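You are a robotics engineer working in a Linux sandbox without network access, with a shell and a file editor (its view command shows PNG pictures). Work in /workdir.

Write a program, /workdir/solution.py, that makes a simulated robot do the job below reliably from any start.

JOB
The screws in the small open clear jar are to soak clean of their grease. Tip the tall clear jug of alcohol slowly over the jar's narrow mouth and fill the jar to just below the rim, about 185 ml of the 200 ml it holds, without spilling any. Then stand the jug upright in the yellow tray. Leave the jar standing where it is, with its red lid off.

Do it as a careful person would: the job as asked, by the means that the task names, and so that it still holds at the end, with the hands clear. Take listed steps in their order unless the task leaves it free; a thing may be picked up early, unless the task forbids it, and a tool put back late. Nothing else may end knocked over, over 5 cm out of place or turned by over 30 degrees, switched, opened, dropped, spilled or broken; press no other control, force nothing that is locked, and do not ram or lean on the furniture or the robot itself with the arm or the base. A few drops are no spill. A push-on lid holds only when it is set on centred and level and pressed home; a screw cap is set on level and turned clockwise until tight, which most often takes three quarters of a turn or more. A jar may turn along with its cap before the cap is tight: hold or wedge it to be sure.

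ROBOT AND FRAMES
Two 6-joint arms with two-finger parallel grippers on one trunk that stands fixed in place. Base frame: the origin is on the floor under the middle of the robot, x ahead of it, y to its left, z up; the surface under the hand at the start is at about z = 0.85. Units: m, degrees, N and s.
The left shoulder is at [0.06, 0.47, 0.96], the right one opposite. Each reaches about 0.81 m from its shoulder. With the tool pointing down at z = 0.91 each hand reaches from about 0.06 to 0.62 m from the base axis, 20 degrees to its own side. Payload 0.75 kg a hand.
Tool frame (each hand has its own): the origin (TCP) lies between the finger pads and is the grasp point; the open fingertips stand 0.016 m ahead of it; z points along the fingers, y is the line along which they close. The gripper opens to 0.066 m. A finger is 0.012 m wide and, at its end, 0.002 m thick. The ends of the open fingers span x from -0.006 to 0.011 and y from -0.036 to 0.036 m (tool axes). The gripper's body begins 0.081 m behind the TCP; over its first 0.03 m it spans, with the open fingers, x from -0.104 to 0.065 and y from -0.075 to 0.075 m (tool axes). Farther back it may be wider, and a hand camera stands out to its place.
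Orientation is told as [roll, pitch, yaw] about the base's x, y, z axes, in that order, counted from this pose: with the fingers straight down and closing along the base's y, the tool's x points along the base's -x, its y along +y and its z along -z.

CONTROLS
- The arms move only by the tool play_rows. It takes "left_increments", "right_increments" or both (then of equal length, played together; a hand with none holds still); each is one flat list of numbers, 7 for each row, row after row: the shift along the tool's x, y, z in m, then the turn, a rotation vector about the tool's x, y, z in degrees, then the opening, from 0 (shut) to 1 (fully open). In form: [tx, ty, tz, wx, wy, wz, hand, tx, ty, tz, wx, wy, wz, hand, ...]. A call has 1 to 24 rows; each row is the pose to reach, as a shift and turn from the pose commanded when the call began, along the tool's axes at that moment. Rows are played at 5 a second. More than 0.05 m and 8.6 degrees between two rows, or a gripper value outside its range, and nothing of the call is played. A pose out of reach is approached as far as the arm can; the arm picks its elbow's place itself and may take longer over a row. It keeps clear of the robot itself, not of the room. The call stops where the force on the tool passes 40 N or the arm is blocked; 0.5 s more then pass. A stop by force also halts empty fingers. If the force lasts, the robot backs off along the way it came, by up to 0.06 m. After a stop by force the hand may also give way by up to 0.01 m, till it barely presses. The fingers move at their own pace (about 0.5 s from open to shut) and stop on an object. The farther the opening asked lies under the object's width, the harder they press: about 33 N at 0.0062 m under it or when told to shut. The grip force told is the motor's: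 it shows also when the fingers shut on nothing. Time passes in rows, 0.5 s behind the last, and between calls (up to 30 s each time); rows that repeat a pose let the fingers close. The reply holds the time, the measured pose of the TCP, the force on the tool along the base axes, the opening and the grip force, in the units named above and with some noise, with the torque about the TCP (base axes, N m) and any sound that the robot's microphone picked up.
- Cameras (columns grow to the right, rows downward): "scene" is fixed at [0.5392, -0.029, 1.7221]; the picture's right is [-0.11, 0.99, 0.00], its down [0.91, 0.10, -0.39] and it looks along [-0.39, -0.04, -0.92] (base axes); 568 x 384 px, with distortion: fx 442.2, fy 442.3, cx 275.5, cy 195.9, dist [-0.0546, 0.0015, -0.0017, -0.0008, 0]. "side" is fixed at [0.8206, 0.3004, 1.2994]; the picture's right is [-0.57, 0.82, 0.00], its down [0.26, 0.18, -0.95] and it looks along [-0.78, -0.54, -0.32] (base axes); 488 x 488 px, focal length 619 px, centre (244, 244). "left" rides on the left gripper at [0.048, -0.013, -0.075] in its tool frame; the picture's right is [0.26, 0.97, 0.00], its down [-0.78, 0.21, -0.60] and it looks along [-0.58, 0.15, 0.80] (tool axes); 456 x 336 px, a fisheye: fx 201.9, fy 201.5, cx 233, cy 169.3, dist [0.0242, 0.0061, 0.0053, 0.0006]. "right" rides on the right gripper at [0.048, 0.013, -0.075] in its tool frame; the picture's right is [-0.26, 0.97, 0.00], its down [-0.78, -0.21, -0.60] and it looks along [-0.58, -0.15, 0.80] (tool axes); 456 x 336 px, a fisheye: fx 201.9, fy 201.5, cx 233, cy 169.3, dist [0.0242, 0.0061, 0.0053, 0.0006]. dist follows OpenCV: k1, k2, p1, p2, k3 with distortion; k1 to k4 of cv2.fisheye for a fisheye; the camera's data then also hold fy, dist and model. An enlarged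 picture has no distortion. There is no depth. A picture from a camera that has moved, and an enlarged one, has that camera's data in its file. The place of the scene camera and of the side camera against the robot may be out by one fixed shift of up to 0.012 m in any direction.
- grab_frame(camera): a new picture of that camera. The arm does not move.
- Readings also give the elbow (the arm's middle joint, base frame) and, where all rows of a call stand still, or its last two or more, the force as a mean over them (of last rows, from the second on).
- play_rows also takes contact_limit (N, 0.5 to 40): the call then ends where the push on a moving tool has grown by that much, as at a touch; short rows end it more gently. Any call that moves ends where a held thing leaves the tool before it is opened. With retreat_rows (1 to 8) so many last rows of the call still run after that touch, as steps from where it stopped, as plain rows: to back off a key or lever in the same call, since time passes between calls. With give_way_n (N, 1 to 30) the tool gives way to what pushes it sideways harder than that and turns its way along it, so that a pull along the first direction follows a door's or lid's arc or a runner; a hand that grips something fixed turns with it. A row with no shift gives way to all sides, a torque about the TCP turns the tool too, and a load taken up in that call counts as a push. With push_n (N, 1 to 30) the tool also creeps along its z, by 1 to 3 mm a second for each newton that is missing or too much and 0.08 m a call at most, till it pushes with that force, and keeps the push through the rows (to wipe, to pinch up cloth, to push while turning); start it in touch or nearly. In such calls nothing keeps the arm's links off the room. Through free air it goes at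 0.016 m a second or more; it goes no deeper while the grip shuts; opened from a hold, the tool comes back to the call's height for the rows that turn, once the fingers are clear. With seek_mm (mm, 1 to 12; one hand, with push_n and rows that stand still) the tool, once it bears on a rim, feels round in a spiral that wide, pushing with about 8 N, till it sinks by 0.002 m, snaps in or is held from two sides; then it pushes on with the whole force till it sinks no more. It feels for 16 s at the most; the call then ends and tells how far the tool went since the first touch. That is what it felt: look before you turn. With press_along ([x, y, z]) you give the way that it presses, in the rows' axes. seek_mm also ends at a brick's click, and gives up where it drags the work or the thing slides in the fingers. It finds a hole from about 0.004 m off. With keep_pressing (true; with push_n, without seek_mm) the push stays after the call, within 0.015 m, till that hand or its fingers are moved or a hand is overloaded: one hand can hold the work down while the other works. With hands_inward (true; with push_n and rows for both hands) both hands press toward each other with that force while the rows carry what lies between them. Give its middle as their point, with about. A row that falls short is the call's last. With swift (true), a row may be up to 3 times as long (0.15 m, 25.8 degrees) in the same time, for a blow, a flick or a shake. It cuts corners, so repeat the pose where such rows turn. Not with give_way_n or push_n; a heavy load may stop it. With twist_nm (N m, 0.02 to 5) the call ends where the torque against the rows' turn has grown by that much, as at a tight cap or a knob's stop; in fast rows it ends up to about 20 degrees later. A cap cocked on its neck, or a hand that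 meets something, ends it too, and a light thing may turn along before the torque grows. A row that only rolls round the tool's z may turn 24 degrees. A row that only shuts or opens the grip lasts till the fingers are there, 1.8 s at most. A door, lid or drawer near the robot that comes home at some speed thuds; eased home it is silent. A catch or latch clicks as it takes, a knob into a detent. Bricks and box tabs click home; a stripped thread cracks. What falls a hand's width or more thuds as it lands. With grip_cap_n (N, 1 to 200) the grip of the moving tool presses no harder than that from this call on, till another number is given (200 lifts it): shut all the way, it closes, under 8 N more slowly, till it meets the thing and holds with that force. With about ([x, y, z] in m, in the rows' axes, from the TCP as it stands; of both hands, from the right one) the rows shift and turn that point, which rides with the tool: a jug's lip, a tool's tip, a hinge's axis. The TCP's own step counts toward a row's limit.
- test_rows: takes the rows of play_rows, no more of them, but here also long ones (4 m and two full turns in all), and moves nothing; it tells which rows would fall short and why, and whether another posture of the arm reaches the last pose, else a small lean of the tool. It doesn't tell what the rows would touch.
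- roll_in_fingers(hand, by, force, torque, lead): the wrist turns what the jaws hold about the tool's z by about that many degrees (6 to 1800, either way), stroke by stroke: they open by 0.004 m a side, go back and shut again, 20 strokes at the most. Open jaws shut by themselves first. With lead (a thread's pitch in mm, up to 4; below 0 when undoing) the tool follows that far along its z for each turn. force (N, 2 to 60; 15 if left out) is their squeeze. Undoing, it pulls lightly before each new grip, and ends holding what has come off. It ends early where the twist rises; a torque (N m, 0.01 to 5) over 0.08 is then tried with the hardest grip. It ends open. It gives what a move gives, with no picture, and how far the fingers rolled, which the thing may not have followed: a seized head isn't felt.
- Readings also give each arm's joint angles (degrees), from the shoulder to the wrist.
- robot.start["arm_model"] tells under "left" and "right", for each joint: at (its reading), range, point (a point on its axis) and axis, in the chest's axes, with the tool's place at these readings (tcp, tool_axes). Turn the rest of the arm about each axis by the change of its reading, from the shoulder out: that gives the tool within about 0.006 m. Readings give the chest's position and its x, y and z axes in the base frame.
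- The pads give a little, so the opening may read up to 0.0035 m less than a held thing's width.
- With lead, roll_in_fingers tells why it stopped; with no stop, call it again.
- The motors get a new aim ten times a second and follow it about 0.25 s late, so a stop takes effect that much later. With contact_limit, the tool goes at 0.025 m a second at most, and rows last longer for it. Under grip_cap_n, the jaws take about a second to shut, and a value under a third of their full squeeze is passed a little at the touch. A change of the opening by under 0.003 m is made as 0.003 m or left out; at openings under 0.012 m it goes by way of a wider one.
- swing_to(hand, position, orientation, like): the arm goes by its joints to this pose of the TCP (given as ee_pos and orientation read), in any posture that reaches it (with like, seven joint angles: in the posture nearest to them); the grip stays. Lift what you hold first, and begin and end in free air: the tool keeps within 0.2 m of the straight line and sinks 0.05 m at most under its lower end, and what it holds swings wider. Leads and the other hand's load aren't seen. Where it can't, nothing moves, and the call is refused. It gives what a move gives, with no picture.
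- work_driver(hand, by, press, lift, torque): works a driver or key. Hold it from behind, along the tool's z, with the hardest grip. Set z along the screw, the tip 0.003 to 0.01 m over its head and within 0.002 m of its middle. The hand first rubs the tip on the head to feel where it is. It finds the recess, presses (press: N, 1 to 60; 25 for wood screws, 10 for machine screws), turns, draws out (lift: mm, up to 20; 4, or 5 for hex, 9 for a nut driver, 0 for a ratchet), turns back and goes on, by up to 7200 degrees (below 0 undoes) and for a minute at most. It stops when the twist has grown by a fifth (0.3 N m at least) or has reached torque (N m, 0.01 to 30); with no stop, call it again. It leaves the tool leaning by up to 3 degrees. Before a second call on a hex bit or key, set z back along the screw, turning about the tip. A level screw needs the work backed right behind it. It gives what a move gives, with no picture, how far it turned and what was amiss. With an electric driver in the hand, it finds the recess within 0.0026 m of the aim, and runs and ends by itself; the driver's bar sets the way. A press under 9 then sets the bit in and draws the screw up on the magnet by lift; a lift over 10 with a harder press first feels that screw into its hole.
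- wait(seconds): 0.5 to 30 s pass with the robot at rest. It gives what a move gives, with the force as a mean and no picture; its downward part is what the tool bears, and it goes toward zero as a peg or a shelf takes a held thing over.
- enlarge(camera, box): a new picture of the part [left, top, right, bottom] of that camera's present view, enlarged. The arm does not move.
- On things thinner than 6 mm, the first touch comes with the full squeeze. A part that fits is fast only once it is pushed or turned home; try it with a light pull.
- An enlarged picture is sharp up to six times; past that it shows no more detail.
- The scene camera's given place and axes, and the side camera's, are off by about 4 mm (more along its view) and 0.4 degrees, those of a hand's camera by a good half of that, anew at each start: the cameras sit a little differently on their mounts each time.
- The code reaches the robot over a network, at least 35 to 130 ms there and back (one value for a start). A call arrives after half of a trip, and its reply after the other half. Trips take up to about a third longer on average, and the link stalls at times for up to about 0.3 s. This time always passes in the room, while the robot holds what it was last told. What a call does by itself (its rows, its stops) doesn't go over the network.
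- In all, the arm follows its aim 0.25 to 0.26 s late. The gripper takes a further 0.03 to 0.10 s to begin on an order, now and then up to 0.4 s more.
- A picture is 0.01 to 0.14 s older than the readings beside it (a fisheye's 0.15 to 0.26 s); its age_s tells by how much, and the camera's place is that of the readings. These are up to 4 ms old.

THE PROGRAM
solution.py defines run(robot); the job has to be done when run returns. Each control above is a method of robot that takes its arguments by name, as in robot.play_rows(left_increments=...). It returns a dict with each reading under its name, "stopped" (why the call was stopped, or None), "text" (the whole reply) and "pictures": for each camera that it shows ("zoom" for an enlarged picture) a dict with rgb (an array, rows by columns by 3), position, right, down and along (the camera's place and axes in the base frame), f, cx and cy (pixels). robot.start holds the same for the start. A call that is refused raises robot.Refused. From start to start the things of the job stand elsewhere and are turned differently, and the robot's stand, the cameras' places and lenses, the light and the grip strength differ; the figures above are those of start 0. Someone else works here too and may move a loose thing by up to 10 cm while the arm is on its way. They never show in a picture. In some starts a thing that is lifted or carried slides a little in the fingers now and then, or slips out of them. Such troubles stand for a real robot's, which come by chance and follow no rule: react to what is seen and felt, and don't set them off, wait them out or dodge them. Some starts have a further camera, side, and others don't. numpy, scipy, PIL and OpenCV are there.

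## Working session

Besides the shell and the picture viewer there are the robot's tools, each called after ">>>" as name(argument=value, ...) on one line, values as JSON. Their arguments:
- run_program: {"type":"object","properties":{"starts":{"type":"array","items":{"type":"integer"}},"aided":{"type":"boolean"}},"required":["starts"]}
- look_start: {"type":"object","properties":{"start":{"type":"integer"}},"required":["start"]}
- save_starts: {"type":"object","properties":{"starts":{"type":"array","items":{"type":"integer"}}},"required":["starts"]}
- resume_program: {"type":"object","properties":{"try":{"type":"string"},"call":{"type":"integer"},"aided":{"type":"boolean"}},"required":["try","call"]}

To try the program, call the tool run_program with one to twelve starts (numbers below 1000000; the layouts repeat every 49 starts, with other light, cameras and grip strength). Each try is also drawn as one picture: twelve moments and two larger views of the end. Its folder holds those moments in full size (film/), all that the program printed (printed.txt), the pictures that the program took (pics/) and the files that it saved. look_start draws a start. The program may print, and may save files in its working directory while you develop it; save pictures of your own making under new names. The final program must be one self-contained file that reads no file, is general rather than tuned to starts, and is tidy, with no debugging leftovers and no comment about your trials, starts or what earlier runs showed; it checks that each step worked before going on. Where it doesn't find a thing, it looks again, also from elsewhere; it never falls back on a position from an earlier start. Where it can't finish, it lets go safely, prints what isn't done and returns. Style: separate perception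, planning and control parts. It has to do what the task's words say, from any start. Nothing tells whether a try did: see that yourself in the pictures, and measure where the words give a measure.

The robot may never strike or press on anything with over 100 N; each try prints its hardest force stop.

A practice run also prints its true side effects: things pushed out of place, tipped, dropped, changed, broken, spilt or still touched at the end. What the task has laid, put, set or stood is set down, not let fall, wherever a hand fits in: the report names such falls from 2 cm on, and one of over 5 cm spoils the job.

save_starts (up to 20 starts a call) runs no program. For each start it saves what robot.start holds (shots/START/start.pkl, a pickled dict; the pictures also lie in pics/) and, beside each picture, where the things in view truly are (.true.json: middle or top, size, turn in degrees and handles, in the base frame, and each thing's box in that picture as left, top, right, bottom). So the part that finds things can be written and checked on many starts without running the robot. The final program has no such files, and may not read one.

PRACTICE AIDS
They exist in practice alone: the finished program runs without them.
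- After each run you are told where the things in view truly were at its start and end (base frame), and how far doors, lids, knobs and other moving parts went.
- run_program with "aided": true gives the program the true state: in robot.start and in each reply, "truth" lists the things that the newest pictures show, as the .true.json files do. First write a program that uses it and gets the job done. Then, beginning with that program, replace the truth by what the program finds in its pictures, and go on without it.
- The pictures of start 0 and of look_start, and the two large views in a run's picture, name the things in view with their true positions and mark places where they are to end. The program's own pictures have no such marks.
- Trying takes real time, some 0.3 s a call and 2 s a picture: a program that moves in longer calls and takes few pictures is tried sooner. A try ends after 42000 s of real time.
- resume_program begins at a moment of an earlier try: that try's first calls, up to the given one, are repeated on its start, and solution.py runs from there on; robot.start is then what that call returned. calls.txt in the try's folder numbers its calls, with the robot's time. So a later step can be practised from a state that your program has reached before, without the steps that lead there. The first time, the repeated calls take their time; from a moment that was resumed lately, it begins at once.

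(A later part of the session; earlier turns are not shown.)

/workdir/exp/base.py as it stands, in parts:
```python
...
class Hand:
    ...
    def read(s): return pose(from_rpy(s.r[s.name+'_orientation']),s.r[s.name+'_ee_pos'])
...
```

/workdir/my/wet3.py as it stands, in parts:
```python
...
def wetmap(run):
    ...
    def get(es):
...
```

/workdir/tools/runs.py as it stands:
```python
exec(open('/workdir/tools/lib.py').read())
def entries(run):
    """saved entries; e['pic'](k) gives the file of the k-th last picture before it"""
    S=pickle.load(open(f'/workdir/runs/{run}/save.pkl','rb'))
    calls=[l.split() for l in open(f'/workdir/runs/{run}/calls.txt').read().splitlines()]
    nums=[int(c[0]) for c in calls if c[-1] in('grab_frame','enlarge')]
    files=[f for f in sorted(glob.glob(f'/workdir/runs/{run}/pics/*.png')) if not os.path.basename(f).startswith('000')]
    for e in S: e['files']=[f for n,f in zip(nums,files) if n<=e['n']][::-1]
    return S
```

View /workdir/my/a.png

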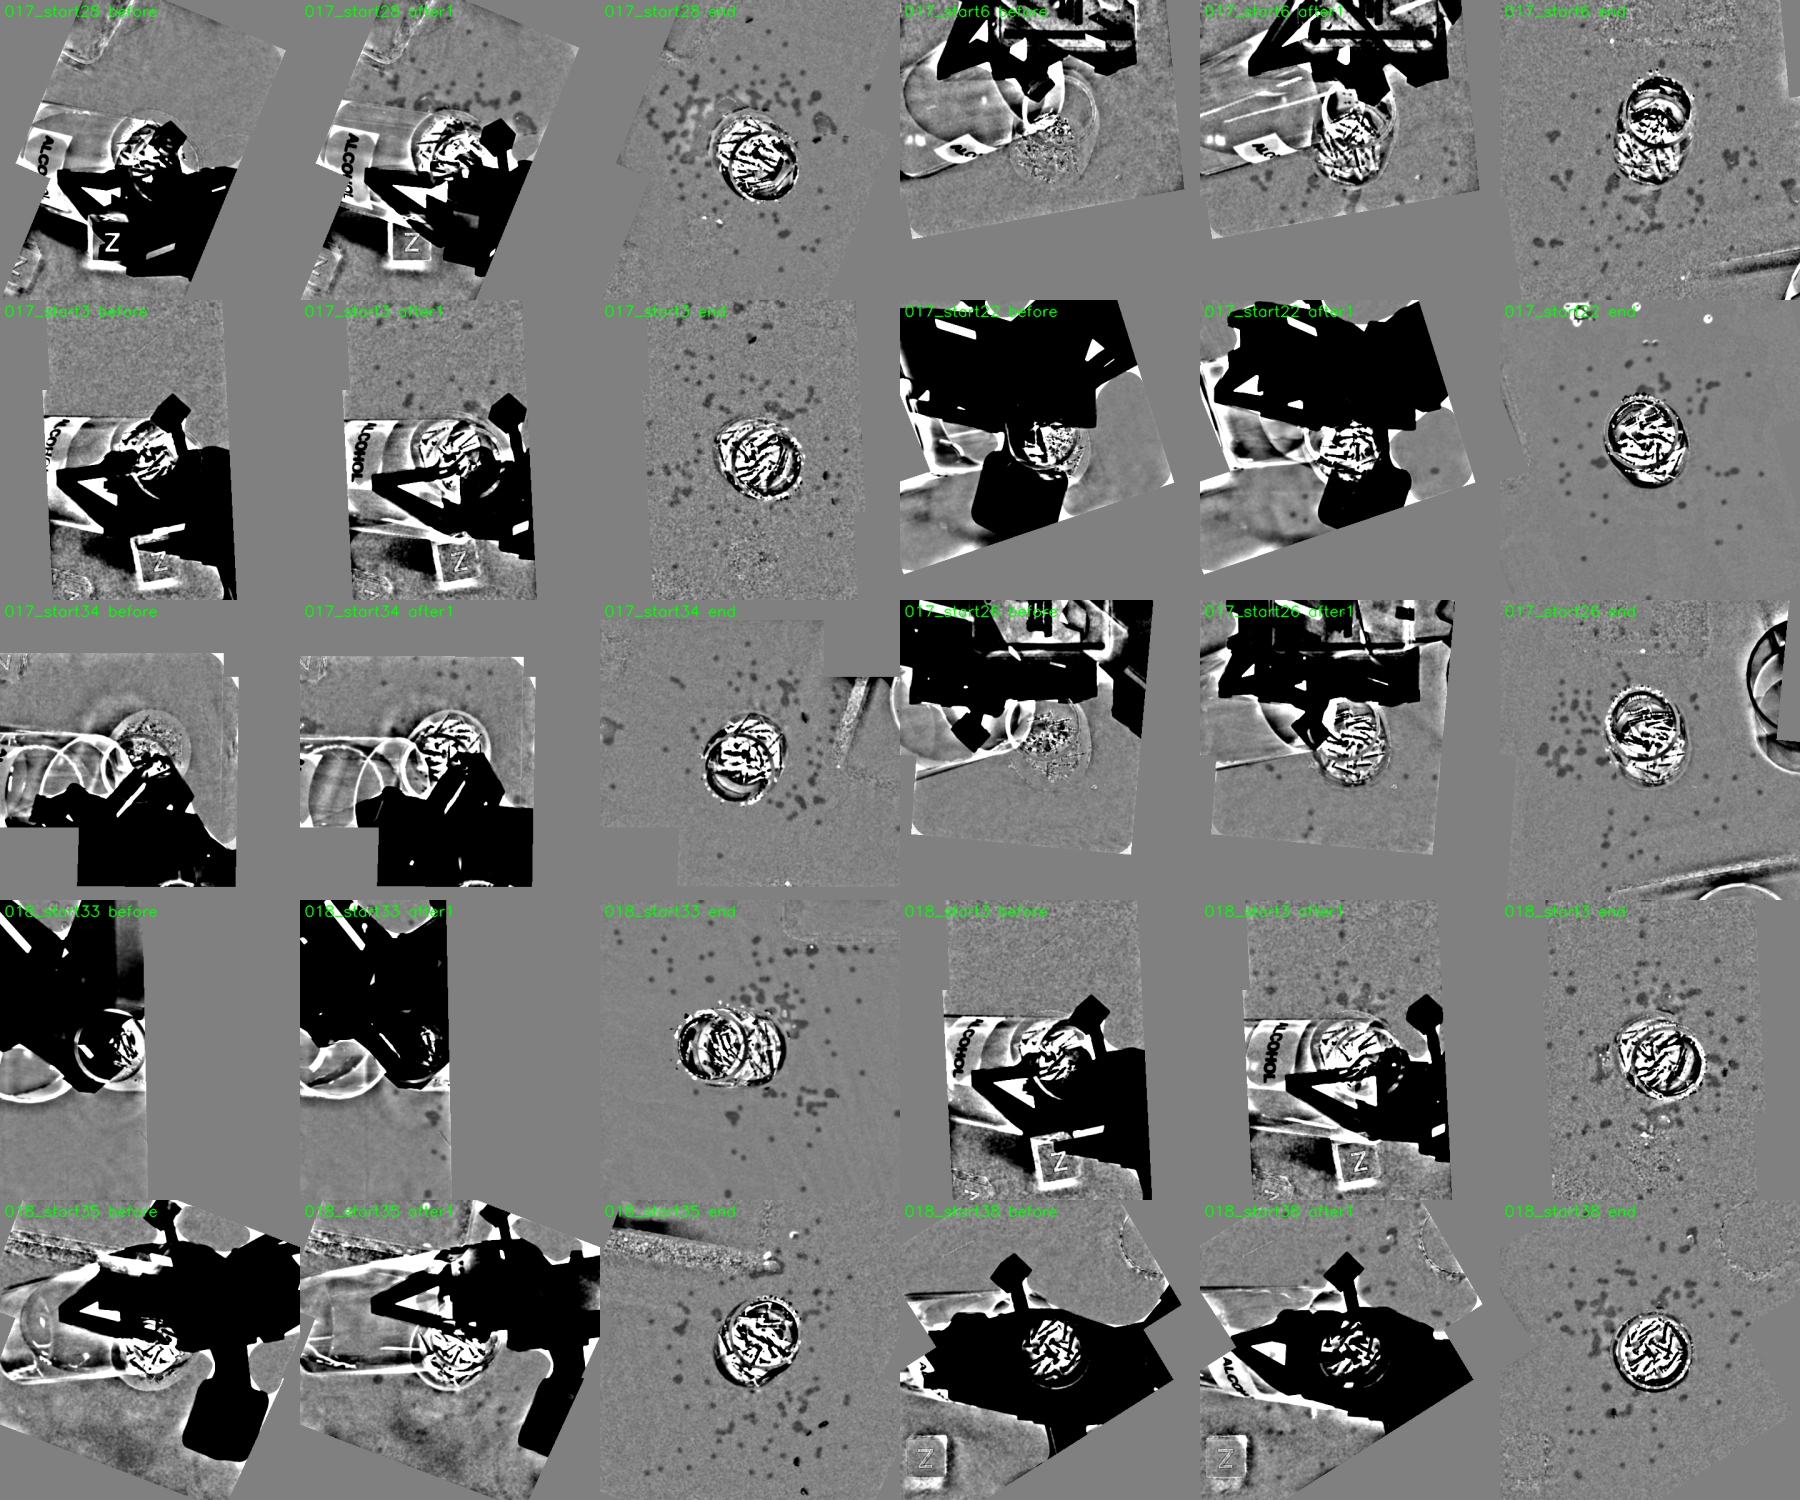

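```bash
cd /workdir; cat src/g_arm.py src/i_carry.py
```

```text
# ================================================================ control: one arm

TOOL_DOWN = np.diag([-1.0, 1.0, -1.0])

# How far each joint trails its command under load (sag) and friction (play); both grow with the wrist's reach.
JOINT_SAG, SAG_PER_METRE = np.radians([[0, 1.3, -0.75, 0, 0, 0], [0, -4.8, 1.7, 0, 0, 0]])
JOINT_PLAY, PLAY_PER_METRE = np.radians([[0.2, 0.37, 0.42, 0.35, 0.33, 0.33], [0, 1.75, 0, 0, 0, 0]])


class Setback(Exception):
    """A step did not work out; the job is taken up again from a fresh look at the bench."""


class Stop(Setback):
    """A move ended early because of the force on the tool."""


class Slip(Setback):
    """The jug slid in the fingers or left them."""


def stretches(path, speed, rate):
    """Cuts a dense path into eased runs of rows, one for each call; speed and rate of turn are peak values."""
    distance, angle = separation(path[:-1], path[1:])
    times = np.append(0, np.cumsum(np.maximum(distance / speed, angle / rate) + 1e-9))
    rows = np.pi / 2 * ROWS_PER_SECOND * times[-1]
    calls = int(rows // ROWS_PER_CALL) + 1
    for call in range(calls):
        wanted = (call + eased(max(2, int(rows / calls) + 1))) / calls * times[-1]
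        places = np.minimum(np.interp(wanted, times, np.arange(len(path))), len(path) - 1 - 1e-6)
        yield [blend(path[int(i)], path[int(i) + 1], [i % 1])[0] for i in places]


def take_picture(robot, camera):
    return View(robot.grab_frame(camera=camera)["pictures"][camera])


def enlarge(robot, camera, view, point, reach):
    """An enlarged picture of what lies round a point, for a camera that has not moved since it took view."""
    return View(robot.enlarge(camera=camera, box=view.box_around(point, reach))["pictures"]["zoom"])


class Arm:
    """Moves one arm along tool poses, leading each joint by what its friction and load hold back."""

    def __init__(self, robot, name):
        self.robot, self.name = robot, name
        self.links = Linkage(robot.start, name)
        self.opening, self.stopped = 1.0, False
        self.take_reading(robot.start)
        self.mount = inverse(View(robot.start["pictures"][name]).pose()) @ self.pose
        self.command, self.sag = self.pose, JOINT_SAG

    def take_reading(self, reply):
        R = Rotation.from_euler("xyz", reply[self.name + "_orientation"], degrees=True).as_matrix()
        self.pose = pose(R @ TOOL_DOWN, reply[self.name + "_ee_pos"])
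        self.gap = reply[self.name + "_finger_gap"]

    def look(self):
        view = take_picture(self.robot, self.name)
        self.pose = view.pose() @ self.mount
        return view

    def play(self, commands):
        """Sends one command a row."""
        steps = inverse(self.command) @ np.array(commands)
        rows = np.column_stack([origin(steps), Rotation.from_matrix(steps[:, :3, :3]).as_rotvec(degrees=True),
                                np.full(len(steps), self.opening)])
        try:
            reply = self.robot.play_rows(**{self.name + "_increments": rows.ravel().tolist()})
        except self.robot.Refused as refusal:
            raise Setback(f"a move of the {self.name} arm was refused ({refusal})") from None
        self.take_reading(reply)
        self.stopped = bool(reply["stopped"])
        if self.stopped:
            self.command = self.pose
            raise Stop(f"the {self.name} arm was stopped ({reply['stopped']})")
        self.command = commands[-1]

    def drag(self, T):
        """Each joint's sag and play at a tool pose."""
        reach = norm((self.links.wrist(T) - self.links.shoulder)[:2])
        return self.sag + reach * SAG_PER_METRE, JOINT_PLAY + reach * PLAY_PER_METRE

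    def lead(self, poses):
        """The commands under which the tool should pass through these poses, and each joint's last sense."""
        held = self.links.joints(self.pose)
        offset = self.links.joints(self.command) - held
        commands, sense = [], np.zeros(6)
        for T in poses:
            wanted, (sag, play) = self.links.joints(T), self.drag(T)
            moving = np.abs(wanted - held) > np.radians(0.06)
            sense = np.where(moving, np.sign(wanted - held), sense)
            aim = np.where(sense != 0, sag + sense * play, offset)
            offset = offset + np.clip(aim - offset, -np.radians(1.5), np.radians(1.5))
            held = np.where(moving, wanted, held)
            commands.append(self.links.tool(held + offset))
        return commands, sense

    def follow(self, poses, in_free_air=True):
        """Plays one pose a row; in free air, it learns each joint's sag from how far it trails its command."""
        before = self.links.joints(self.pose)
        commands, sense = self.lead(poses)
        self.play(commands)
        if in_free_air:
            now, (sag, play) = self.links.joints(self.pose), self.drag(self.pose)
            lag = self.links.joints(self.command) - now - sag
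            slid = (np.abs(now - before) > np.radians(0.15)) & (sense != 0)
            self.sag = self.sag + 0.7 * (lag - np.where(slid, sense * play, np.clip(lag, -play, play)))

    def glide(self, path, speed, rate):
        for poses in stretches(path, speed, rate):
            self.follow(poses)

    def move(self, T, speed=0.08, rate=20.0):
        self.glide(np.array([self.pose, T]), speed, rate)

    def swing(self, T):
        self.glide(self.links.by_joints(self.pose, T), 0.17, 32.0)

    def recover(self):
        """After a stop far out, raises the shoulder and then bends the elbow: singly, they read as less force."""
        if self.stopped and np.degrees(self.links.joints(self.pose)[2]) < 45:
            for shoulder, elbow in ((-11, -2), (1, 10)):
                change = np.outer(np.linspace(0, 1, 20), np.radians([0, shoulder, elbow, 0, 0, 0]))
                wrists = self.links.wrist(self.links.tool(self.links.joints(self.pose) + change))
                self.glide(pose(self.pose[:3, :3], origin(self.pose) + wrists - wrists[0]), 0.05, 20.0)

    def park(self):
        self.recover()
        parked = self.links.tool(PARK_JOINTS)
        if separation(self.pose, parked)[0] > 0.04:
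            self.swing(parked)

    def set_opening(self, *openings):
        for self.opening in openings:
            self.play([self.command] * 3)
# ================================================================ control: the jug in a hand

OPEN, HALF_SHUT, SHUT = 0.7, 0.3, 0.0
STANDING_FIT, CLOSE_FIT, HELD_FIT = 0.5, 0.43, 0.42
LEAST_GAP, LEAST_DEPTH = 0.001, 0.013


class Carrier:
    """One arm picking up, carrying and setting down the jug.

    An arm's readings are a little off, so it works in its own frame: offset takes the bench's places there.
    """

    def __init__(self, arm, other, bench):
        self.arm, self.other, self.bench = arm, other, bench
        self.grip, self.quality, self.pinched, self.round_wall = None, 1.0, False, False
        self.offset, self.up_at_zero_waist = np.zeros(3), UP

    def holding(self):
        return self.pinched and self.arm.gap > LEAST_GAP

    def lost(self):
        return self.pinched and not self.holding()

    def jug(self):
        return self.arm.pose @ self.grip.held

    def up_at(self, tool):
        """The vertical as the arm reads it near a tool pose: its errors turn with the waist."""
        return turn(UP, self.arm.links.waist(tool)) @ self.up_at_zero_waist

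    def headroom(self, jugs):
        return self.bench.headroom(shifted(jugs, -self.offset))

    def hovering(self, jug):
        """The jug's pose straight above another, as low as it may be carried there."""
        return shifted(jug, -self.headroom(jug) * UP)

    def sight_standing(self, expected, reach, lean):
        """A picture of the standing jug and its pose. A rim that seems too low is the liquid's edge, mistaken."""
        view = self.arm.look()
        jug, quality = fit_jug(view, expected, reach, reach, lean)
        if quality < (CLOSE_FIT if self.round_wall else STANDING_FIT) or jug[2, 3] < expected[2, 3] - 0.016:
            raise Setback("the jug is not where it stood")
        return view, jug

    def reach_for(self, lean):
        """Brings the open fingers above the jug's wall; returns its pose and two sightings of the level in it."""
        arm, links = self.arm, self.arm.links
        self.grip = Grip.pinch(links, lean)
        jug = self.grip.stand(self.bench.jug)[0][0]
        arm.opening = OPEN
        arm.swing(self.grip.viewing(jug))
        view, jug = self.sight_standing(jug, 0.035, 0.1)
        surfaces = [jug_surface(view, jug)]
        self.grip = reaching_pinch(links, lean, surfaces[0][0], jug)
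        if self.grip is None:
            raise Setback("the jug is out of reach")
        arm.move(shifted(self.grip.tool(jug), (self.grip.depth() + FINGERS_CLEAR) * axis_of(jug)))
        view, jug = self.sight_standing(jug, 0.012, 0.05)
        surfaces.append(jug_surface(view, jug))
        self.grip.up, self.offset = axis_of(jug), origin(jug) - self.bench.jug
        self.up_at_zero_waist = turn(UP, -links.waist(arm.pose)) @ axis_of(jug)
        return jug, surfaces

    def pinch(self, jug):
        """Lowers the fingers round the standing jug's wall and closes them."""
        self.round_wall = True
        for _ in range(3):
            self.arm.move(self.grip.tool(jug), 0.05)
            _, jug = self.sight_standing(jug, 0.006, 0.02)
            if separation(self.arm.pose, self.grip.tool(jug))[0] < 0.003:
                break
        self.grip = Grip(self.arm.links, inverse(self.arm.pose) @ jug, self.grip.up)
        self.arm.set_opening(HALF_SHUT, SHUT)
        self.pinched = True
        self.check_hold()

    def rise(self):
        """Lifts the jug till it is high enough to be carried."""
        for _ in range(3):
            if self.headroom(self.jug()) > -0.003:
                break
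            self.arm.move(self.grip.tool(self.hovering(self.jug())), 0.04)
            self.track()

    def pick_up(self, jug):
        self.pinch(jug)
        self.rise()
        self.check_hold()

    def track(self):
        """Takes note of how the jug sits in the fingers, and returns the picture that shows it."""
        if not self.holding():
            raise Slip("the jug is no longer in the fingers")
        view = self.arm.look()
        jug, quality = refine_jug(view, [self.jug()])
        if quality < max(self.quality - 0.05, STANDING_FIT):
            jug, quality = search_held_jug(view, self.jug(), self.arm.pose)
        if quality > HELD_FIT:
            self.grip.held, self.quality = inverse(self.arm.pose) @ jug, quality
        return view

    def check_hold(self):
        view = self.track()
        if self.grip.depth() < LEAST_DEPTH:
            raise Slip("the jug has slid too far in the fingers")
        return view

    def carry(self, goal, checked=True):
        """Takes the jug to a pose, looking at it after each stretch; after a slide, the way is planned anew."""
        for _ in range(5):
            held = self.grip.held
            path = plan_carry(self.grip, self.jug(), goal, self.bench.jar + self.offset, self.headroom,
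                              self.other.links.balls(self.other.pose))
            if path is None:
                raise Setback("there is no free way for the jug")
            for poses in stretches(path, 0.11, 22.0):
                self.arm.follow(poses)
                self.check_hold() if checked else self.track()
                if separation(held, self.grip.held)[0] > 0.008:
                    break
            if separation(self.arm.pose, path[-1])[0] < 0.02:
                return
            self.rise()
        raise Setback("the jug does not get to its place")

    def standing_at(self, spots, costs):
        """The jug's pose, in this arm's frame, at the best of the bench's spots that it reaches."""
        jug = best_stand(self.grip, spots + self.offset, costs)
        if jug is None:
            raise Setback("there is no place for the jug within reach")
        self.grip.up = self.up_at(self.grip.tool(jug))
        return pose(turn_onto(axis_of(jug), self.grip.up) @ jug[:3, :3], origin(jug))

    def to_spot(self, costs=None, checked=True):
        """Carries the jug over a free spot of the bench, by default a near one."""
        spots, crowding = self.bench.free_spots()
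        if costs is None:
            costs = crowding + 8 * norm(spots + self.offset - origin(self.jug()))
        jug = self.standing_at(spots, costs)
        self.carry(self.hovering(jug), checked)
        return jug

    def tray_moved(self):
        """Looks whether the tray has been moved, and takes its new place if that shows well enough."""
        view = take_picture(self.arm.robot, "scene")
        if newly_yellow(self.bench.overview, view, self.bench.jug) < 0.0008:
            return False
        self.bench.overview = view
        self.bench.tray, share = find_tray(view)
        if share < 0.8:
            raise Setback("the tray is not where it stood")
        return True

    def to_tray(self):
        """Carries the jug over the tray."""
        self.tray_moved()
        for _ in range(3):
            jug = self.standing_at(*tray_spots(self.bench.tray))
            self.carry(self.hovering(jug), checked=False)
            if not self.tray_moved():
                return jug
        raise Setback("the tray does not stay in its place")

    def lower(self, up):
        """Lowers the jug in small steps till the arm trails because the jug stands."""
        arm, start, step = self.arm, self.arm.pose, 0.005
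        for depth in np.arange(step, 0.12, step):
            before, aim = arm.pose, shifted(start, -depth * up)
            try:
                arm.follow(blend(shifted(aim, step * up), aim, np.arange(1, 4) / 3), in_free_air=False)
            except Stop:
                if depth < 0.012:
                    raise
                arm.move(before, 0.03)
                return
            trail, progress = (origin(arm.pose) - origin(aim)) @ up, (origin(before) - origin(arm.pose)) @ up
            if trail > 1.2 * step and progress < step / 2:
                return
        raise Setback("the jug does not come to stand")

    def set_down(self, jug):
        """Stands the jug from above a standing pose, lets go and returns its place on the bench."""
        self.arm.move(self.grip.tool(shifted(jug, 0.016 * axis_of(jug))), 0.05)
        self.track()
        self.lower(axis_of(jug))
        place = origin(self.jug()) - self.offset
        self.let_go()
        return place

    def let_go(self):
        """Opens the fingers, unless the jug has left them, and draws them up out of the jug."""
        arm = self.arm
        if self.holding():
            arm.set_opening(0.15, OPEN)
        self.pinched = False
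        arm.move(shifted(arm.pose, (self.grip.depth() + FINGERS_CLEAR) * self.grip.up), 0.05)
        self.round_wall = False
        arm.move(arm.links.drawn_back(arm.pose, 8), 0.12)
```

```bash
cd /workdir; cat > my/wet6.py <<'E'
src=open('/workdir/my/wet3.py').read().split("if __name__")[0]
exec(src)
rows=[]
for run in sys.argv[1:]:
    r=wetmap(run)
    if r is None: continue
    w,ok,g,E,log=r
    rad=np.hypot(g[...,0],g[...,1]);near=rad<0.10
    L=(w&near&(g[...,0]<0)).sum()/ (ok&near&(g[...,0]<0)).sum();R=(w&near&(g[...,0]>0)).sum()/(ok&near&(g[...,0]>0)).sum()
    ms=[]
    for i,e in enumerate(E):
        if e['kind']=='portion': ms.append([x for x in E[:i] if x['kind']=='measure'][-1])
    ms=ms[:2]
    f=lambda m:[m['state'][1]*1e3,m['obs'][1]*1e3,np.nan if m.get('hand') is None else m['hand']*1e3,m['above'][0]*1e3]
    a,b=map(f,ms)
    # roll of the jug's lip away from planned direction
    rows.append((np.log((L+.003)/(R+.003)),run,L*100,R*100,a,b,ms[0]['above'][2],re.findall(r'eye (\S+)',log)[-1],re.findall(r'plan_leg (.)\w+ lean (\d+) pours True',log)[-1],re.findall(r'skew (\S+)',log)[-1]))
for x in sorted(rows): print('%5.2f %-12s L%4.1f R%4.1f'%x[:4],'| st side hand above',np.round(x[4],1),np.round(x[5],1),'q%.2f'%x[6],*x[7:])
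E
python my/wet6.py $(ls runs | grep -E "^01[78]_" | grep -v -E "017_start3[56]|018_start(26|29|6)$")
```

```text
-1.05 017_start6   L 2.1 R 6.5 | st side hand above [-1.  -7.9 -4.5  0.2] [-4.4 -8.6 -8.5 -4.1] q0.54 -97 ('r', '0') 0
-0.71 017_start33  L 0.2 R 0.7 | st side hand above [-0.6  3.6  1.  -1.7] [1.8 5.4 2.5 1.6] q0.55 115 ('r', '10') -35
-0.64 018_start3   L 5.0 R 9.7 | st side hand above [-0.6  5.8 -2.  -1.1] [ 0.5  8.9 -3.   1.1] q0.51 98 ('l', '0') 0
-0.04 018_start37  L 4.1 R 4.3 | st side hand above [-1.6 -0.4 -5.5 -0.8] [-0.6  4.4 -5.  -0.4] q0.57 100 ('l', '0') 0
-0.04 017_start3   L 3.8 R 4.0 | st side hand above [-1.2  6.  -3.  -1.6] [-0.   5.6 -3.   0.4] q0.48 98 ('l', '0') 0
 0.00 018_start35  L 4.9 R 4.9 | st side hand above [ 0.1  0.7  3.  -0.8] [1.8 7.2 4.5 1.1] q0.49 94 ('l', '0') 0
 0.04 017_start26  L 4.5 R 4.3 | st side hand above [-0.2 -3.8  0.  -0.3] [  0.8 -11.5  -0.5   2. ] q0.47 -101 ('r', '0') 0
 0.21 018_start36  L 6.6 R 5.3 | st side hand above [ 0.6 11.2  nan  0.1] [ 0.7  5.2 -0.5  1.1] q0.58 102 ('l', '0') 0
 0.41 017_start22  L 2.0 R 1.2 | st side hand above [-0.1  0.1 -1.   2.8] [ 4.2 12.   2.   5.9] q0.34 101 ('l', '0') 0
 0.46 017_start29  L 3.2 R 1.9 | st side hand above [ 0.3 -5.2  0.   0.7] [-1.3 -6.2 -1.5 -1.1] q0.51 -114 ('r', '20') -35
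 0.56 018_start33  L 5.4 R 3.0 | st side hand above [-0.8 -0.9  nan -0.1] [2.  1.  nan 2.6] q0.44 -86 ('r', '0') 50
 0.60 018_start24  L 6.4 R 3.4 | st side hand above [1.8 0.  2.  3.6] [3.6 1.  3.5 4.7] q0.33 -112 ('r', '20') -50
 0.72 018_start34  L 6.7 R 3.1 | st side hand above [ 0.3 -6.1  nan  0.8] [-0.7 -7.5  nan -0.2] q0.54 87 ('l', '0') -35
 0.89 017_start24  L 3.8 R 1.4 | st side hand above [-0.6 -2.8 -0.5  0.3] [ 3.  -0.7  2.5  4.4] q0.34 -112 ('r', '20') -50
 1.00 017_start34  L 6.8 R 2.3 | st side hand above [-0.1 -4.3  nan  0.2] [-1.4 -9.8  0.  -1.3] q0.50 87 ('l', '0') -35
 1.01 017_start17  L 8.1 R 2.8 | st side hand above [-0.1  7.1 -2.  -0.5] [-3.  -4.1 -6.5 -2.9] q0.48 113 ('l', '10') 0
 1.05 018_start38  L 7.7 R 2.5 | st side hand above [ 2.1  6.7  4.  -0.4] [ 3.9 20.2  6.   3.1] q0.42 90 ('l', '0') 0
 1.12 018_start28  L 8.4 R 2.5 | st side hand above [ 1.3  7.4 11.5  1.3] [ 3.8 11.5 14.5  4.6] q0.46 101 ('l', '0') 0
 1.33 017_start28  L13.0 R 3.2 | st side hand above [ 1.5  7.6 12.5  1.5] [ 3.4 11.  15.5  4.1] q0.45 101 ('l', '0') 0
```

```bash
cd /workdir; cat src/b_fit.py
```

```text
# ================================================================ perception: pictures and outline fits

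class View:
    """One picture with its camera model."""

    def __init__(self, picture):
        self.rgb = np.asarray(picture["rgb"], np.float32)
        self.height, self.width = self.rgb.shape[:2]
        self.position = np.asarray(picture["position"], float)
        self.axes = unit(np.array([picture["right"], picture["down"], picture["along"]], float))
        self.f = np.array([picture["f"], picture.get("fy") or picture["f"]], float)
        self.centre = np.array([picture["cx"], picture["cy"]], float)
        self.dist = picture.get("dist")
        self.fisheye = picture.get("model") == "fisheye"

    def project(self, points):
        c = (np.asarray(points, float) - self.position) @ self.axes.T
        xy, z = c[..., :2], c[..., 2:]
        if self.fisheye:
            r = norm(xy)[..., None] + 1e-12
            a = np.arctan2(r, z)
            k, a2 = self.dist, a * a
            xy = xy / r * a * (1 + a2 * (k[0] + a2 * (k[1] + a2 * (k[2] + a2 * k[3]))))
        else:
            xy = xy / np.maximum(z, 1e-4)
            if self.dist is not None:
                k1, k2, p1, p2, k3 = self.dist
                x, y = np.moveaxis(np.clip(xy, -1.5, 1.5), -1, 0)
                r2 = x * x + y * y
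                g = 1 + r2 * (k1 + r2 * (k2 + r2 * k3))
                xy = np.stack([x * g + 2 * p1 * x * y + p2 * (r2 + 2 * x * x),
                               y * g + p1 * (r2 + 2 * y * y) + 2 * p2 * x * y], -1)
        return xy * self.f + self.centre

    def pose(self):
        return pose(Rotation.from_matrix(self.axes.T).as_matrix(), self.position)

    def doubt(self):
        """How far off a thing's distance and lean (radians) may seem: more so from a hand than from a fixed place."""
        return (0.02, 0.08) if self.fisheye else (0.0, 0.005)

    def at_height(self, point, z):
        """Where the line of sight through a point meets a height."""
        return self.position + (point - self.position) * (z - self.position[2]) / (point[2] - self.position[2])

    def pixels_per_metre(self, point):
        return float(self.f[0] / norm(point - self.position))

    def inside(self, uv, margin=1.0):
        return ((uv > margin) & (uv < np.array([self.width, self.height]) - margin)).all(-1)

    def box_around(self, point, reach):
        """The square of pixels that covers this much to each side of a point, kept inside the picture."""
        half = int(np.clip(reach * self.pixels_per_metre(point), 16, self.height // 2 - 1))
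        u, v = np.clip(self.project(point), half, np.array([self.width, self.height]) - half).astype(int)
        return [int(u - half), int(v - half), int(u + half), int(v + half)]

    def channels(self, blur):
        return np.moveaxis(cv2.GaussianBlur(self.rgb, (0, 0), blur), -1, 0)

    def redness(self):
        r, g, b = self.channels(0.6)
        return np.clip((r - g - np.maximum(g - b, 0)) / (r + g + b + 30), 0, 1)

    def tints(self):
        """How yellow and how blue each pixel is, whatever its brightness."""
        r, g, b = self.channels(0.8) + 8
        return np.dstack([(2 * g - r - b) / (r + g + b), np.log(b / r)])

    def lit(self):
        """1 where the picture shows something other than the black robot or the lens's dark border."""
        brightest = cv2.GaussianBlur(self.rgb.max(-1), (0, 0), 1.0)
        return (brightest > 0.3 * np.percentile(brightest[::4, ::4], 85)).astype(np.float32)


def sample(image, uv):
    """Image values at continuous pixel positions of any shape; zero outside."""
    flat = np.clip(uv.reshape(-1, 2) - 0.5, -9, 9999).astype(np.float32)
    count, width = len(flat), 1024
    flat = np.concatenate([flat, np.zeros((-count % width, 2), np.float32)]).reshape(-1, width, 2)
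    values = cv2.remap(image, flat, None, cv2.INTER_LINEAR)
    return values.reshape((-1,) + image.shape[2:])[:count].reshape(uv.shape[:-1] + image.shape[2:])


def trace(view, points, tangents):
    """Pixel positions and unit normals of a space curve."""
    uv = view.project(points)
    t = unit(view.project(points + 1e-4 * tangents) - uv)
    return uv, np.stack([t[..., 1], -t[..., 0]], -1)


def fit_outline(view, guess, curves, evidence, widths, doubt):
    """Pulls a thing's outline onto the picture; returns its pose and the evidence at each point of the outline.

    curves(pose) gives points and tangents, evidence(uv, normals) a number from 0 to 1 for each place. widths are
    the capture ranges in pixels, coarse to fine; doubt is that about the guess's place, lean and spin (radians).
    """
    def beside(uv, normals, offsets):
        return evidence(uv[:, None] + normals[:, None] * offsets[:, None], normals[:, None])

    x, T = np.zeros(6), guess
    prior = 1 / np.repeat(doubt, [3, 2, 1]) ** 2
    for width in np.repeat(widths, 4):
        points, tangents = curves(T)
        uv, normals = trace(view, points, tangents)
        offsets = np.linspace(-2.5, 2.5, 21) * width
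        pull = beside(uv, normals, offsets) ** 2 * np.exp(-0.5 * (offsets / width) ** 2)
        miss = (pull * offsets).sum(1) / (pull.sum(1) + 1e-9)
        weight = pull.max(1) / (0.5 * width + 0.5) ** 2
        slope = dot(view.project(points[:, None] + 1e-4 * np.eye(3)) - uv[:, None], normals[:, None]) / 1e-4
        J = np.hstack([slope, np.cross(points - origin(T), slope)])
        x += np.linalg.solve(J.T * weight @ J + np.diag(prior), 1.3 * J.T @ (weight * miss) - prior * x)
        T = pose(cv2.Rodrigues(x[3:])[0] @ guess[:3, :3], origin(guess) + x[:3])
    return T, beside(*trace(view, *curves(T)), np.array([-0.7, 0, 0.7]) * widths[-1]).max(1)


def placed_scores(view, placed, tangents, evidence):
    """The mean evidence for each of many placings of one curve."""
    return np.concatenate([evidence(*trace(view, part, tangents)).mean(1)
                           for part in np.array_split(placed, 1 + len(placed) // 2000)])


def distinct_best(scores, places, count, apart):
    """Indices of the highest scores whose places lie apart."""
    scores, found = scores.ravel().copy(), []
    for _ in range(count):
        found.append(int(scores.argmax()))
        scores[norm(places - places[found[-1]]) <= apart] = -np.inf
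    return found


def sight_grid(view, point, across, along, step):
    """Shifts of a point, finely spaced across the line of sight and coarsely along it."""
    sight = unit(point - view.position)
    s = np.arange(-int(across / step), int(across / step) + 1) * step
    grid = mesh(s, s, np.arange(-int(along / step / 4), int(along / step / 4) + 1) * step * 4)
    return grid[norm(grid[:, :2]) <= across] @ np.array([*spokes(sight, 4, view.axes[0])[:2], sight])


# ================================================================ perception: the jar, by the red ring on its neck

def ring_curve(ring):
    s = spokes(axis_of(ring), 72)
    return origin(ring) + RING_R * s, np.cross(axis_of(ring), s)


def ring_evidence(view, scale, blur=0.0):
    """By how much a thin line is redder than both its sides."""
    red = cv2.GaussianBlur(view.redness(), (0, 0), max(blur, 0.1))
    half = max(0.0035 * scale, 2.0) + blur

    def evidence(uv, normals):
        sides = np.maximum(sample(red, uv + half * normals), sample(red, uv - half * normals))
        return np.tanh(np.maximum(sample(red, uv) - sides, 0) / 0.08)
    return evidence


def fit_ring(view, guess, across=0.0, along=0.0, lean=0.003):
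    """The ring's pose near a guess, and the share of the ring that is seen."""
    if across:
        step = max(0.002, across / 22)
        scale = view.pixels_per_metre(origin(guess))
        points, tangents = ring_curve(guess)
        shifts = sight_grid(view, origin(guess), across, along, step)
        scores = placed_scores(view, points[::2] + shifts[:, None], tangents[::2],
                               ring_evidence(view, scale, 0.4 * step * scale))
        guess = shifted(guess, shifts[scores.argmax()])
    scale = view.pixels_per_metre(origin(guess))
    widths = np.maximum(np.array([0.003, 0.002, 0.0015]) * scale, 1.0)
    ring, seen = fit_outline(view, guess, ring_curve, ring_evidence(view, scale), widths,
                             (max(along, 0.01), lean, lean))
    return ring, float((seen > 0.4).mean())


# ================================================================ perception: the jug, by its outline

def jug_curves(view, jug):
    """The jug's rim (both its edges where they show), its two sides and the outer edge of its foot.

    Each curve runs so that its normal in the picture points away from the jug's wall.
    """
    eye, centre, axis = view.position, origin(jug), axis_of(jug)
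    above = (eye - centre) @ axis
    out = unit(eye - centre - above * axis)
    side = np.cross(axis, out)
    graze = np.arccos(np.clip((JUG_RIM_R + above * JUG_TAPER) / ((eye - centre) @ out + 1e-9), -1, 0.98))
    s = spokes(axis, 48, out)
    points, tangents = [centre + JUG_RIM_R * s], [np.cross(s, axis) * np.copysign(1, above)]
    if view.fisheye or (axis[2] > 0.97 and above > 0.45 * norm(eye - centre)):
        points.append(centre + (JUG_RIM_R - JUG_WALL) * s)
        tangents.append(-tangents[0])
    depth = np.linspace(0.04, 0.96, 18)[:, None] * JUG_HEIGHT
    for sign in (1, -1):
        n = np.cos(graze) * out + sign * np.sin(graze) * side
        points.append(centre - depth * axis + (JUG_RIM_R - depth * JUG_TAPER) * n)
        tangents.append(np.tile(-sign * (axis + JUG_TAPER * n), (len(depth), 1)))
    a, sign = np.linspace(-0.85, 0.85, 16)[:, None] * graze, np.copysign(1, above + JUG_HEIGHT)
    n = sign * np.cos(a) * out + np.sin(a) * side
    points.append(centre - (JUG_HEIGHT - 0.001) * axis + JUG_FOOT_R * n)
    tangents.append(sign * np.cross(n, axis))
    return np.concatenate(points), np.concatenate(tangents)


def jug_evidence(view, blur=0.7):
    """Colour steps across a curve, where the side towards the jug's wall is not the black robot."""
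    image = np.log(cv2.GaussianBlur(view.rgb, (0, 0), blur) + 20)
    tint = image - 0.6 * image.mean(-1, keepdims=True)
    lit = view.lit()

    def step(uv, way):
        return norm(sample(tint, uv + blur * way) - sample(tint, uv - blur * way))

    def evidence(uv, normals):
        edge = np.maximum(step(uv, normals) - step(uv, normals[..., ::-1] * [1, -1]), 0)
        return edge / (edge + 0.04) * sample(lit, uv - 1.5 * normals) * view.inside(uv, 2)
    return evidence


def refine_jug(view, guesses, doubt=(0.006, 0.08, 0.08)):
    """The best of the fits from several guesses, and the share of the outline that it finds."""
    evidence = jug_evidence(view)
    widths = np.maximum(np.array([0.002, 0.001, 0.0005]) * view.pixels_per_metre(origin(guesses[0])), 0.8)
    fits = [fit_outline(view, guess, lambda T: jug_curves(view, T), evidence, widths, doubt)
            for guess in guesses]
    jug, seen = max(fits, key=lambda fit: fit[1].mean())
    return jug, float(seen.mean())


def search_jug(view, guesses, shifts, step, doubt):
    """The best fit near any of some poses, each tried at shifts that lie a step apart; and the fit's quality."""
    coarse = jug_evidence(view, max(0.7, 0.5 * step * view.pixels_per_metre(origin(guesses[0]))))
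    found = []
    for guess in guesses:
        points, tangents = jug_curves(view, guess)
        scores = placed_scores(view, points[::2] + shifts[:, None], tangents[::2], coarse)
        found += [(scores[i], shifted(guess, shifts[i])) for i in distinct_best(scores, shifts, 4, 0.005)]
    return refine_jug(view, [jug for _, jug in sorted(found, key=lambda item: -item[0])[:16]], doubt)


def fit_jug(view, guess, across, along, lean):
    """The jug's pose (origin in the middle of its rim) within some distance of a guess, and the fit's quality."""
    step = max(0.0015, across / 16)
    return search_jug(view, [guess], sight_grid(view, origin(guess), across, along, step), step,
                      (max(along, 0.01), lean, lean))


def can_be_held(jug, tool):
    """Whether the jug's wall passes between the finger pads."""
    pinch = apply(inverse(jug), origin(tool))
    return -0.014 < -pinch[2] < 0.045 and abs(norm(pinch[:2]) - JUG_RIM_R - JUG_TAPER * pinch[2] + 0.002) < 0.008


def search_held_jug(view, jug, tool):
    """The held jug after it may have turned about the pinch, settled between the pads or slid along its own axis."""
    moves = mesh(np.linspace(-6, 6, 5), np.linspace(-16, 16, 9), np.linspace(-18, 18, 7), [-3.5, 0, 3.5],
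                 np.arange(-4, 37, 4.0))
    across, pinch = tool[:3, 1], origin(tool)
    axes = np.array([unit(np.cross(across, axis_of(jug))), across, axis_of(jug)])
    turns = Rotation.from_rotvec(moves[:, :3] @ axes, degrees=True).as_matrix()
    changes = pose(turns, pinch - turns @ pinch + (moves[:, 3:4] * across - moves[:, 4:] * (turns @ axes[2])) / 1000)
    points, tangents = jug_curves(view, jug)
    scores = placed_scores(view, apply(changes, points[::2]), tangents[::2], jug_evidence(view, 2.0))
    fits = [refine_jug(view, [guess]) for guess in (jug, *(changes[distinct_best(scores, moves, 14, 8.1)] @ jug))]
    return max([fit for fit in fits if can_be_held(fit[0], tool)] or [(jug, 0.0)], key=lambda fit: fit[1])


# ================================================================ perception: the lip over the jar

LIP_STEP = 0.002


def consensus(values, doubts):
    """The weighted mean of the measurements that agree best, and which of them those are."""
    values, doubts = np.array(values), np.array(doubts)
    trials = np.linspace(values.min(), values.max(), 60)[:, None]
    likeliest = trials[(np.exp(-0.5 * ((trials - values) / doubts) ** 2) / doubts).sum(1).argmax()]
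    agree = np.abs(values - likeliest) < 2.5 * doubts
    return float(np.average(values, weights=agree / doubts ** 2)), agree


def swivelled(jug, up, yaws, tilts):
    """The tipped jug, turned about its lip by each of some yaws and tilts."""
    yaw, tilt = mesh(yaws, tilts).T
    lip, turns = lip_of(jug, up), turn(up, yaw) @ turn(np.cross(up, axis_of(jug)), tilt)
    return pose(turns, lip - turns @ lip) @ jug


class Sighting:
    """The lip's state in a picture from the side, which shows all of it well but the sideways offset.

    That offset lies along the camera's line of sight, and other cameras are asked for it.
    """

    def __init__(self, view, ring, guess, reach):
        guesses = swivelled(guess, axis_of(ring), np.linspace(-10, 10, 5), [-2.0, 2.0])
        jug, self.quality = search_jug(view, guesses, sight_grid(view, origin(guess), reach, 0.012, LIP_STEP),
                                       LIP_STEP, (0.01, 0.05, 0.05))
        self.state = lip_state(ring, jug)
        eye = np.append(apply(inverse(facing(ring, jug)), view.position), 0)
        self.way = eye / eye[1]

    def at(self, beside):
        """The state on the line of sight that has this sideways offset."""
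        return self.state + (beside - self.state[1]) * self.way

    def from_hand(self, view, jug, up):
        """The offset at which the pouring hand's camera shows the far part of the ring, or None."""
        offsets = np.arange(-0.03, 0.03, 0.0005)
        ring = ring_for(self.at(0.0), jug, up)
        points, tangents = ring_curve(ring)
        scale = view.pixels_per_metre(origin(ring))
        scores = placed_scores(view, points - offsets[:, None, None] * (ring[:3, :3] @ self.way[:3]), tangents,
                               ring_evidence(view, scale, 0.001 * scale))
        best = offsets[scores.argmax()]
        return best if scores.max() > 0.14 and abs(best) < 0.028 else None

    def from_above(self, view, jar, yaw, beside, reach):
        """The offset and tilt in the scene camera, against where that last saw the jar, with the fit's quality."""
        ring, state = pose(turn(UP, yaw), jar), self.at(beside)
        guesses = swivelled(jug_pose(apply(ring, state[:3]), yaw, state[3]), UP, [-5.0, 0.0, 5.0], [0.0])
        shifts = mesh(np.arange(-reach, reach, LIP_STEP), np.arange(-2, 3) * LIP_STEP) @ [self.way[:3], [1, 0, 0]]
        jug, quality = search_jug(view, guesses, shifts @ ring[:3, :3].T, LIP_STEP, (0.01, 0.03, 0.03))
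        for _ in range(2):
            lip = apply(inverse(facing(ring, jug)), view.at_height(lip_of(jug, UP), jar[2] + state[2]))
            state = self.at(lip[1])
        return lip[1], angle_between(UP, axis_of(jug)), quality * (abs(lip[0] - state[0]) < 0.007)
```

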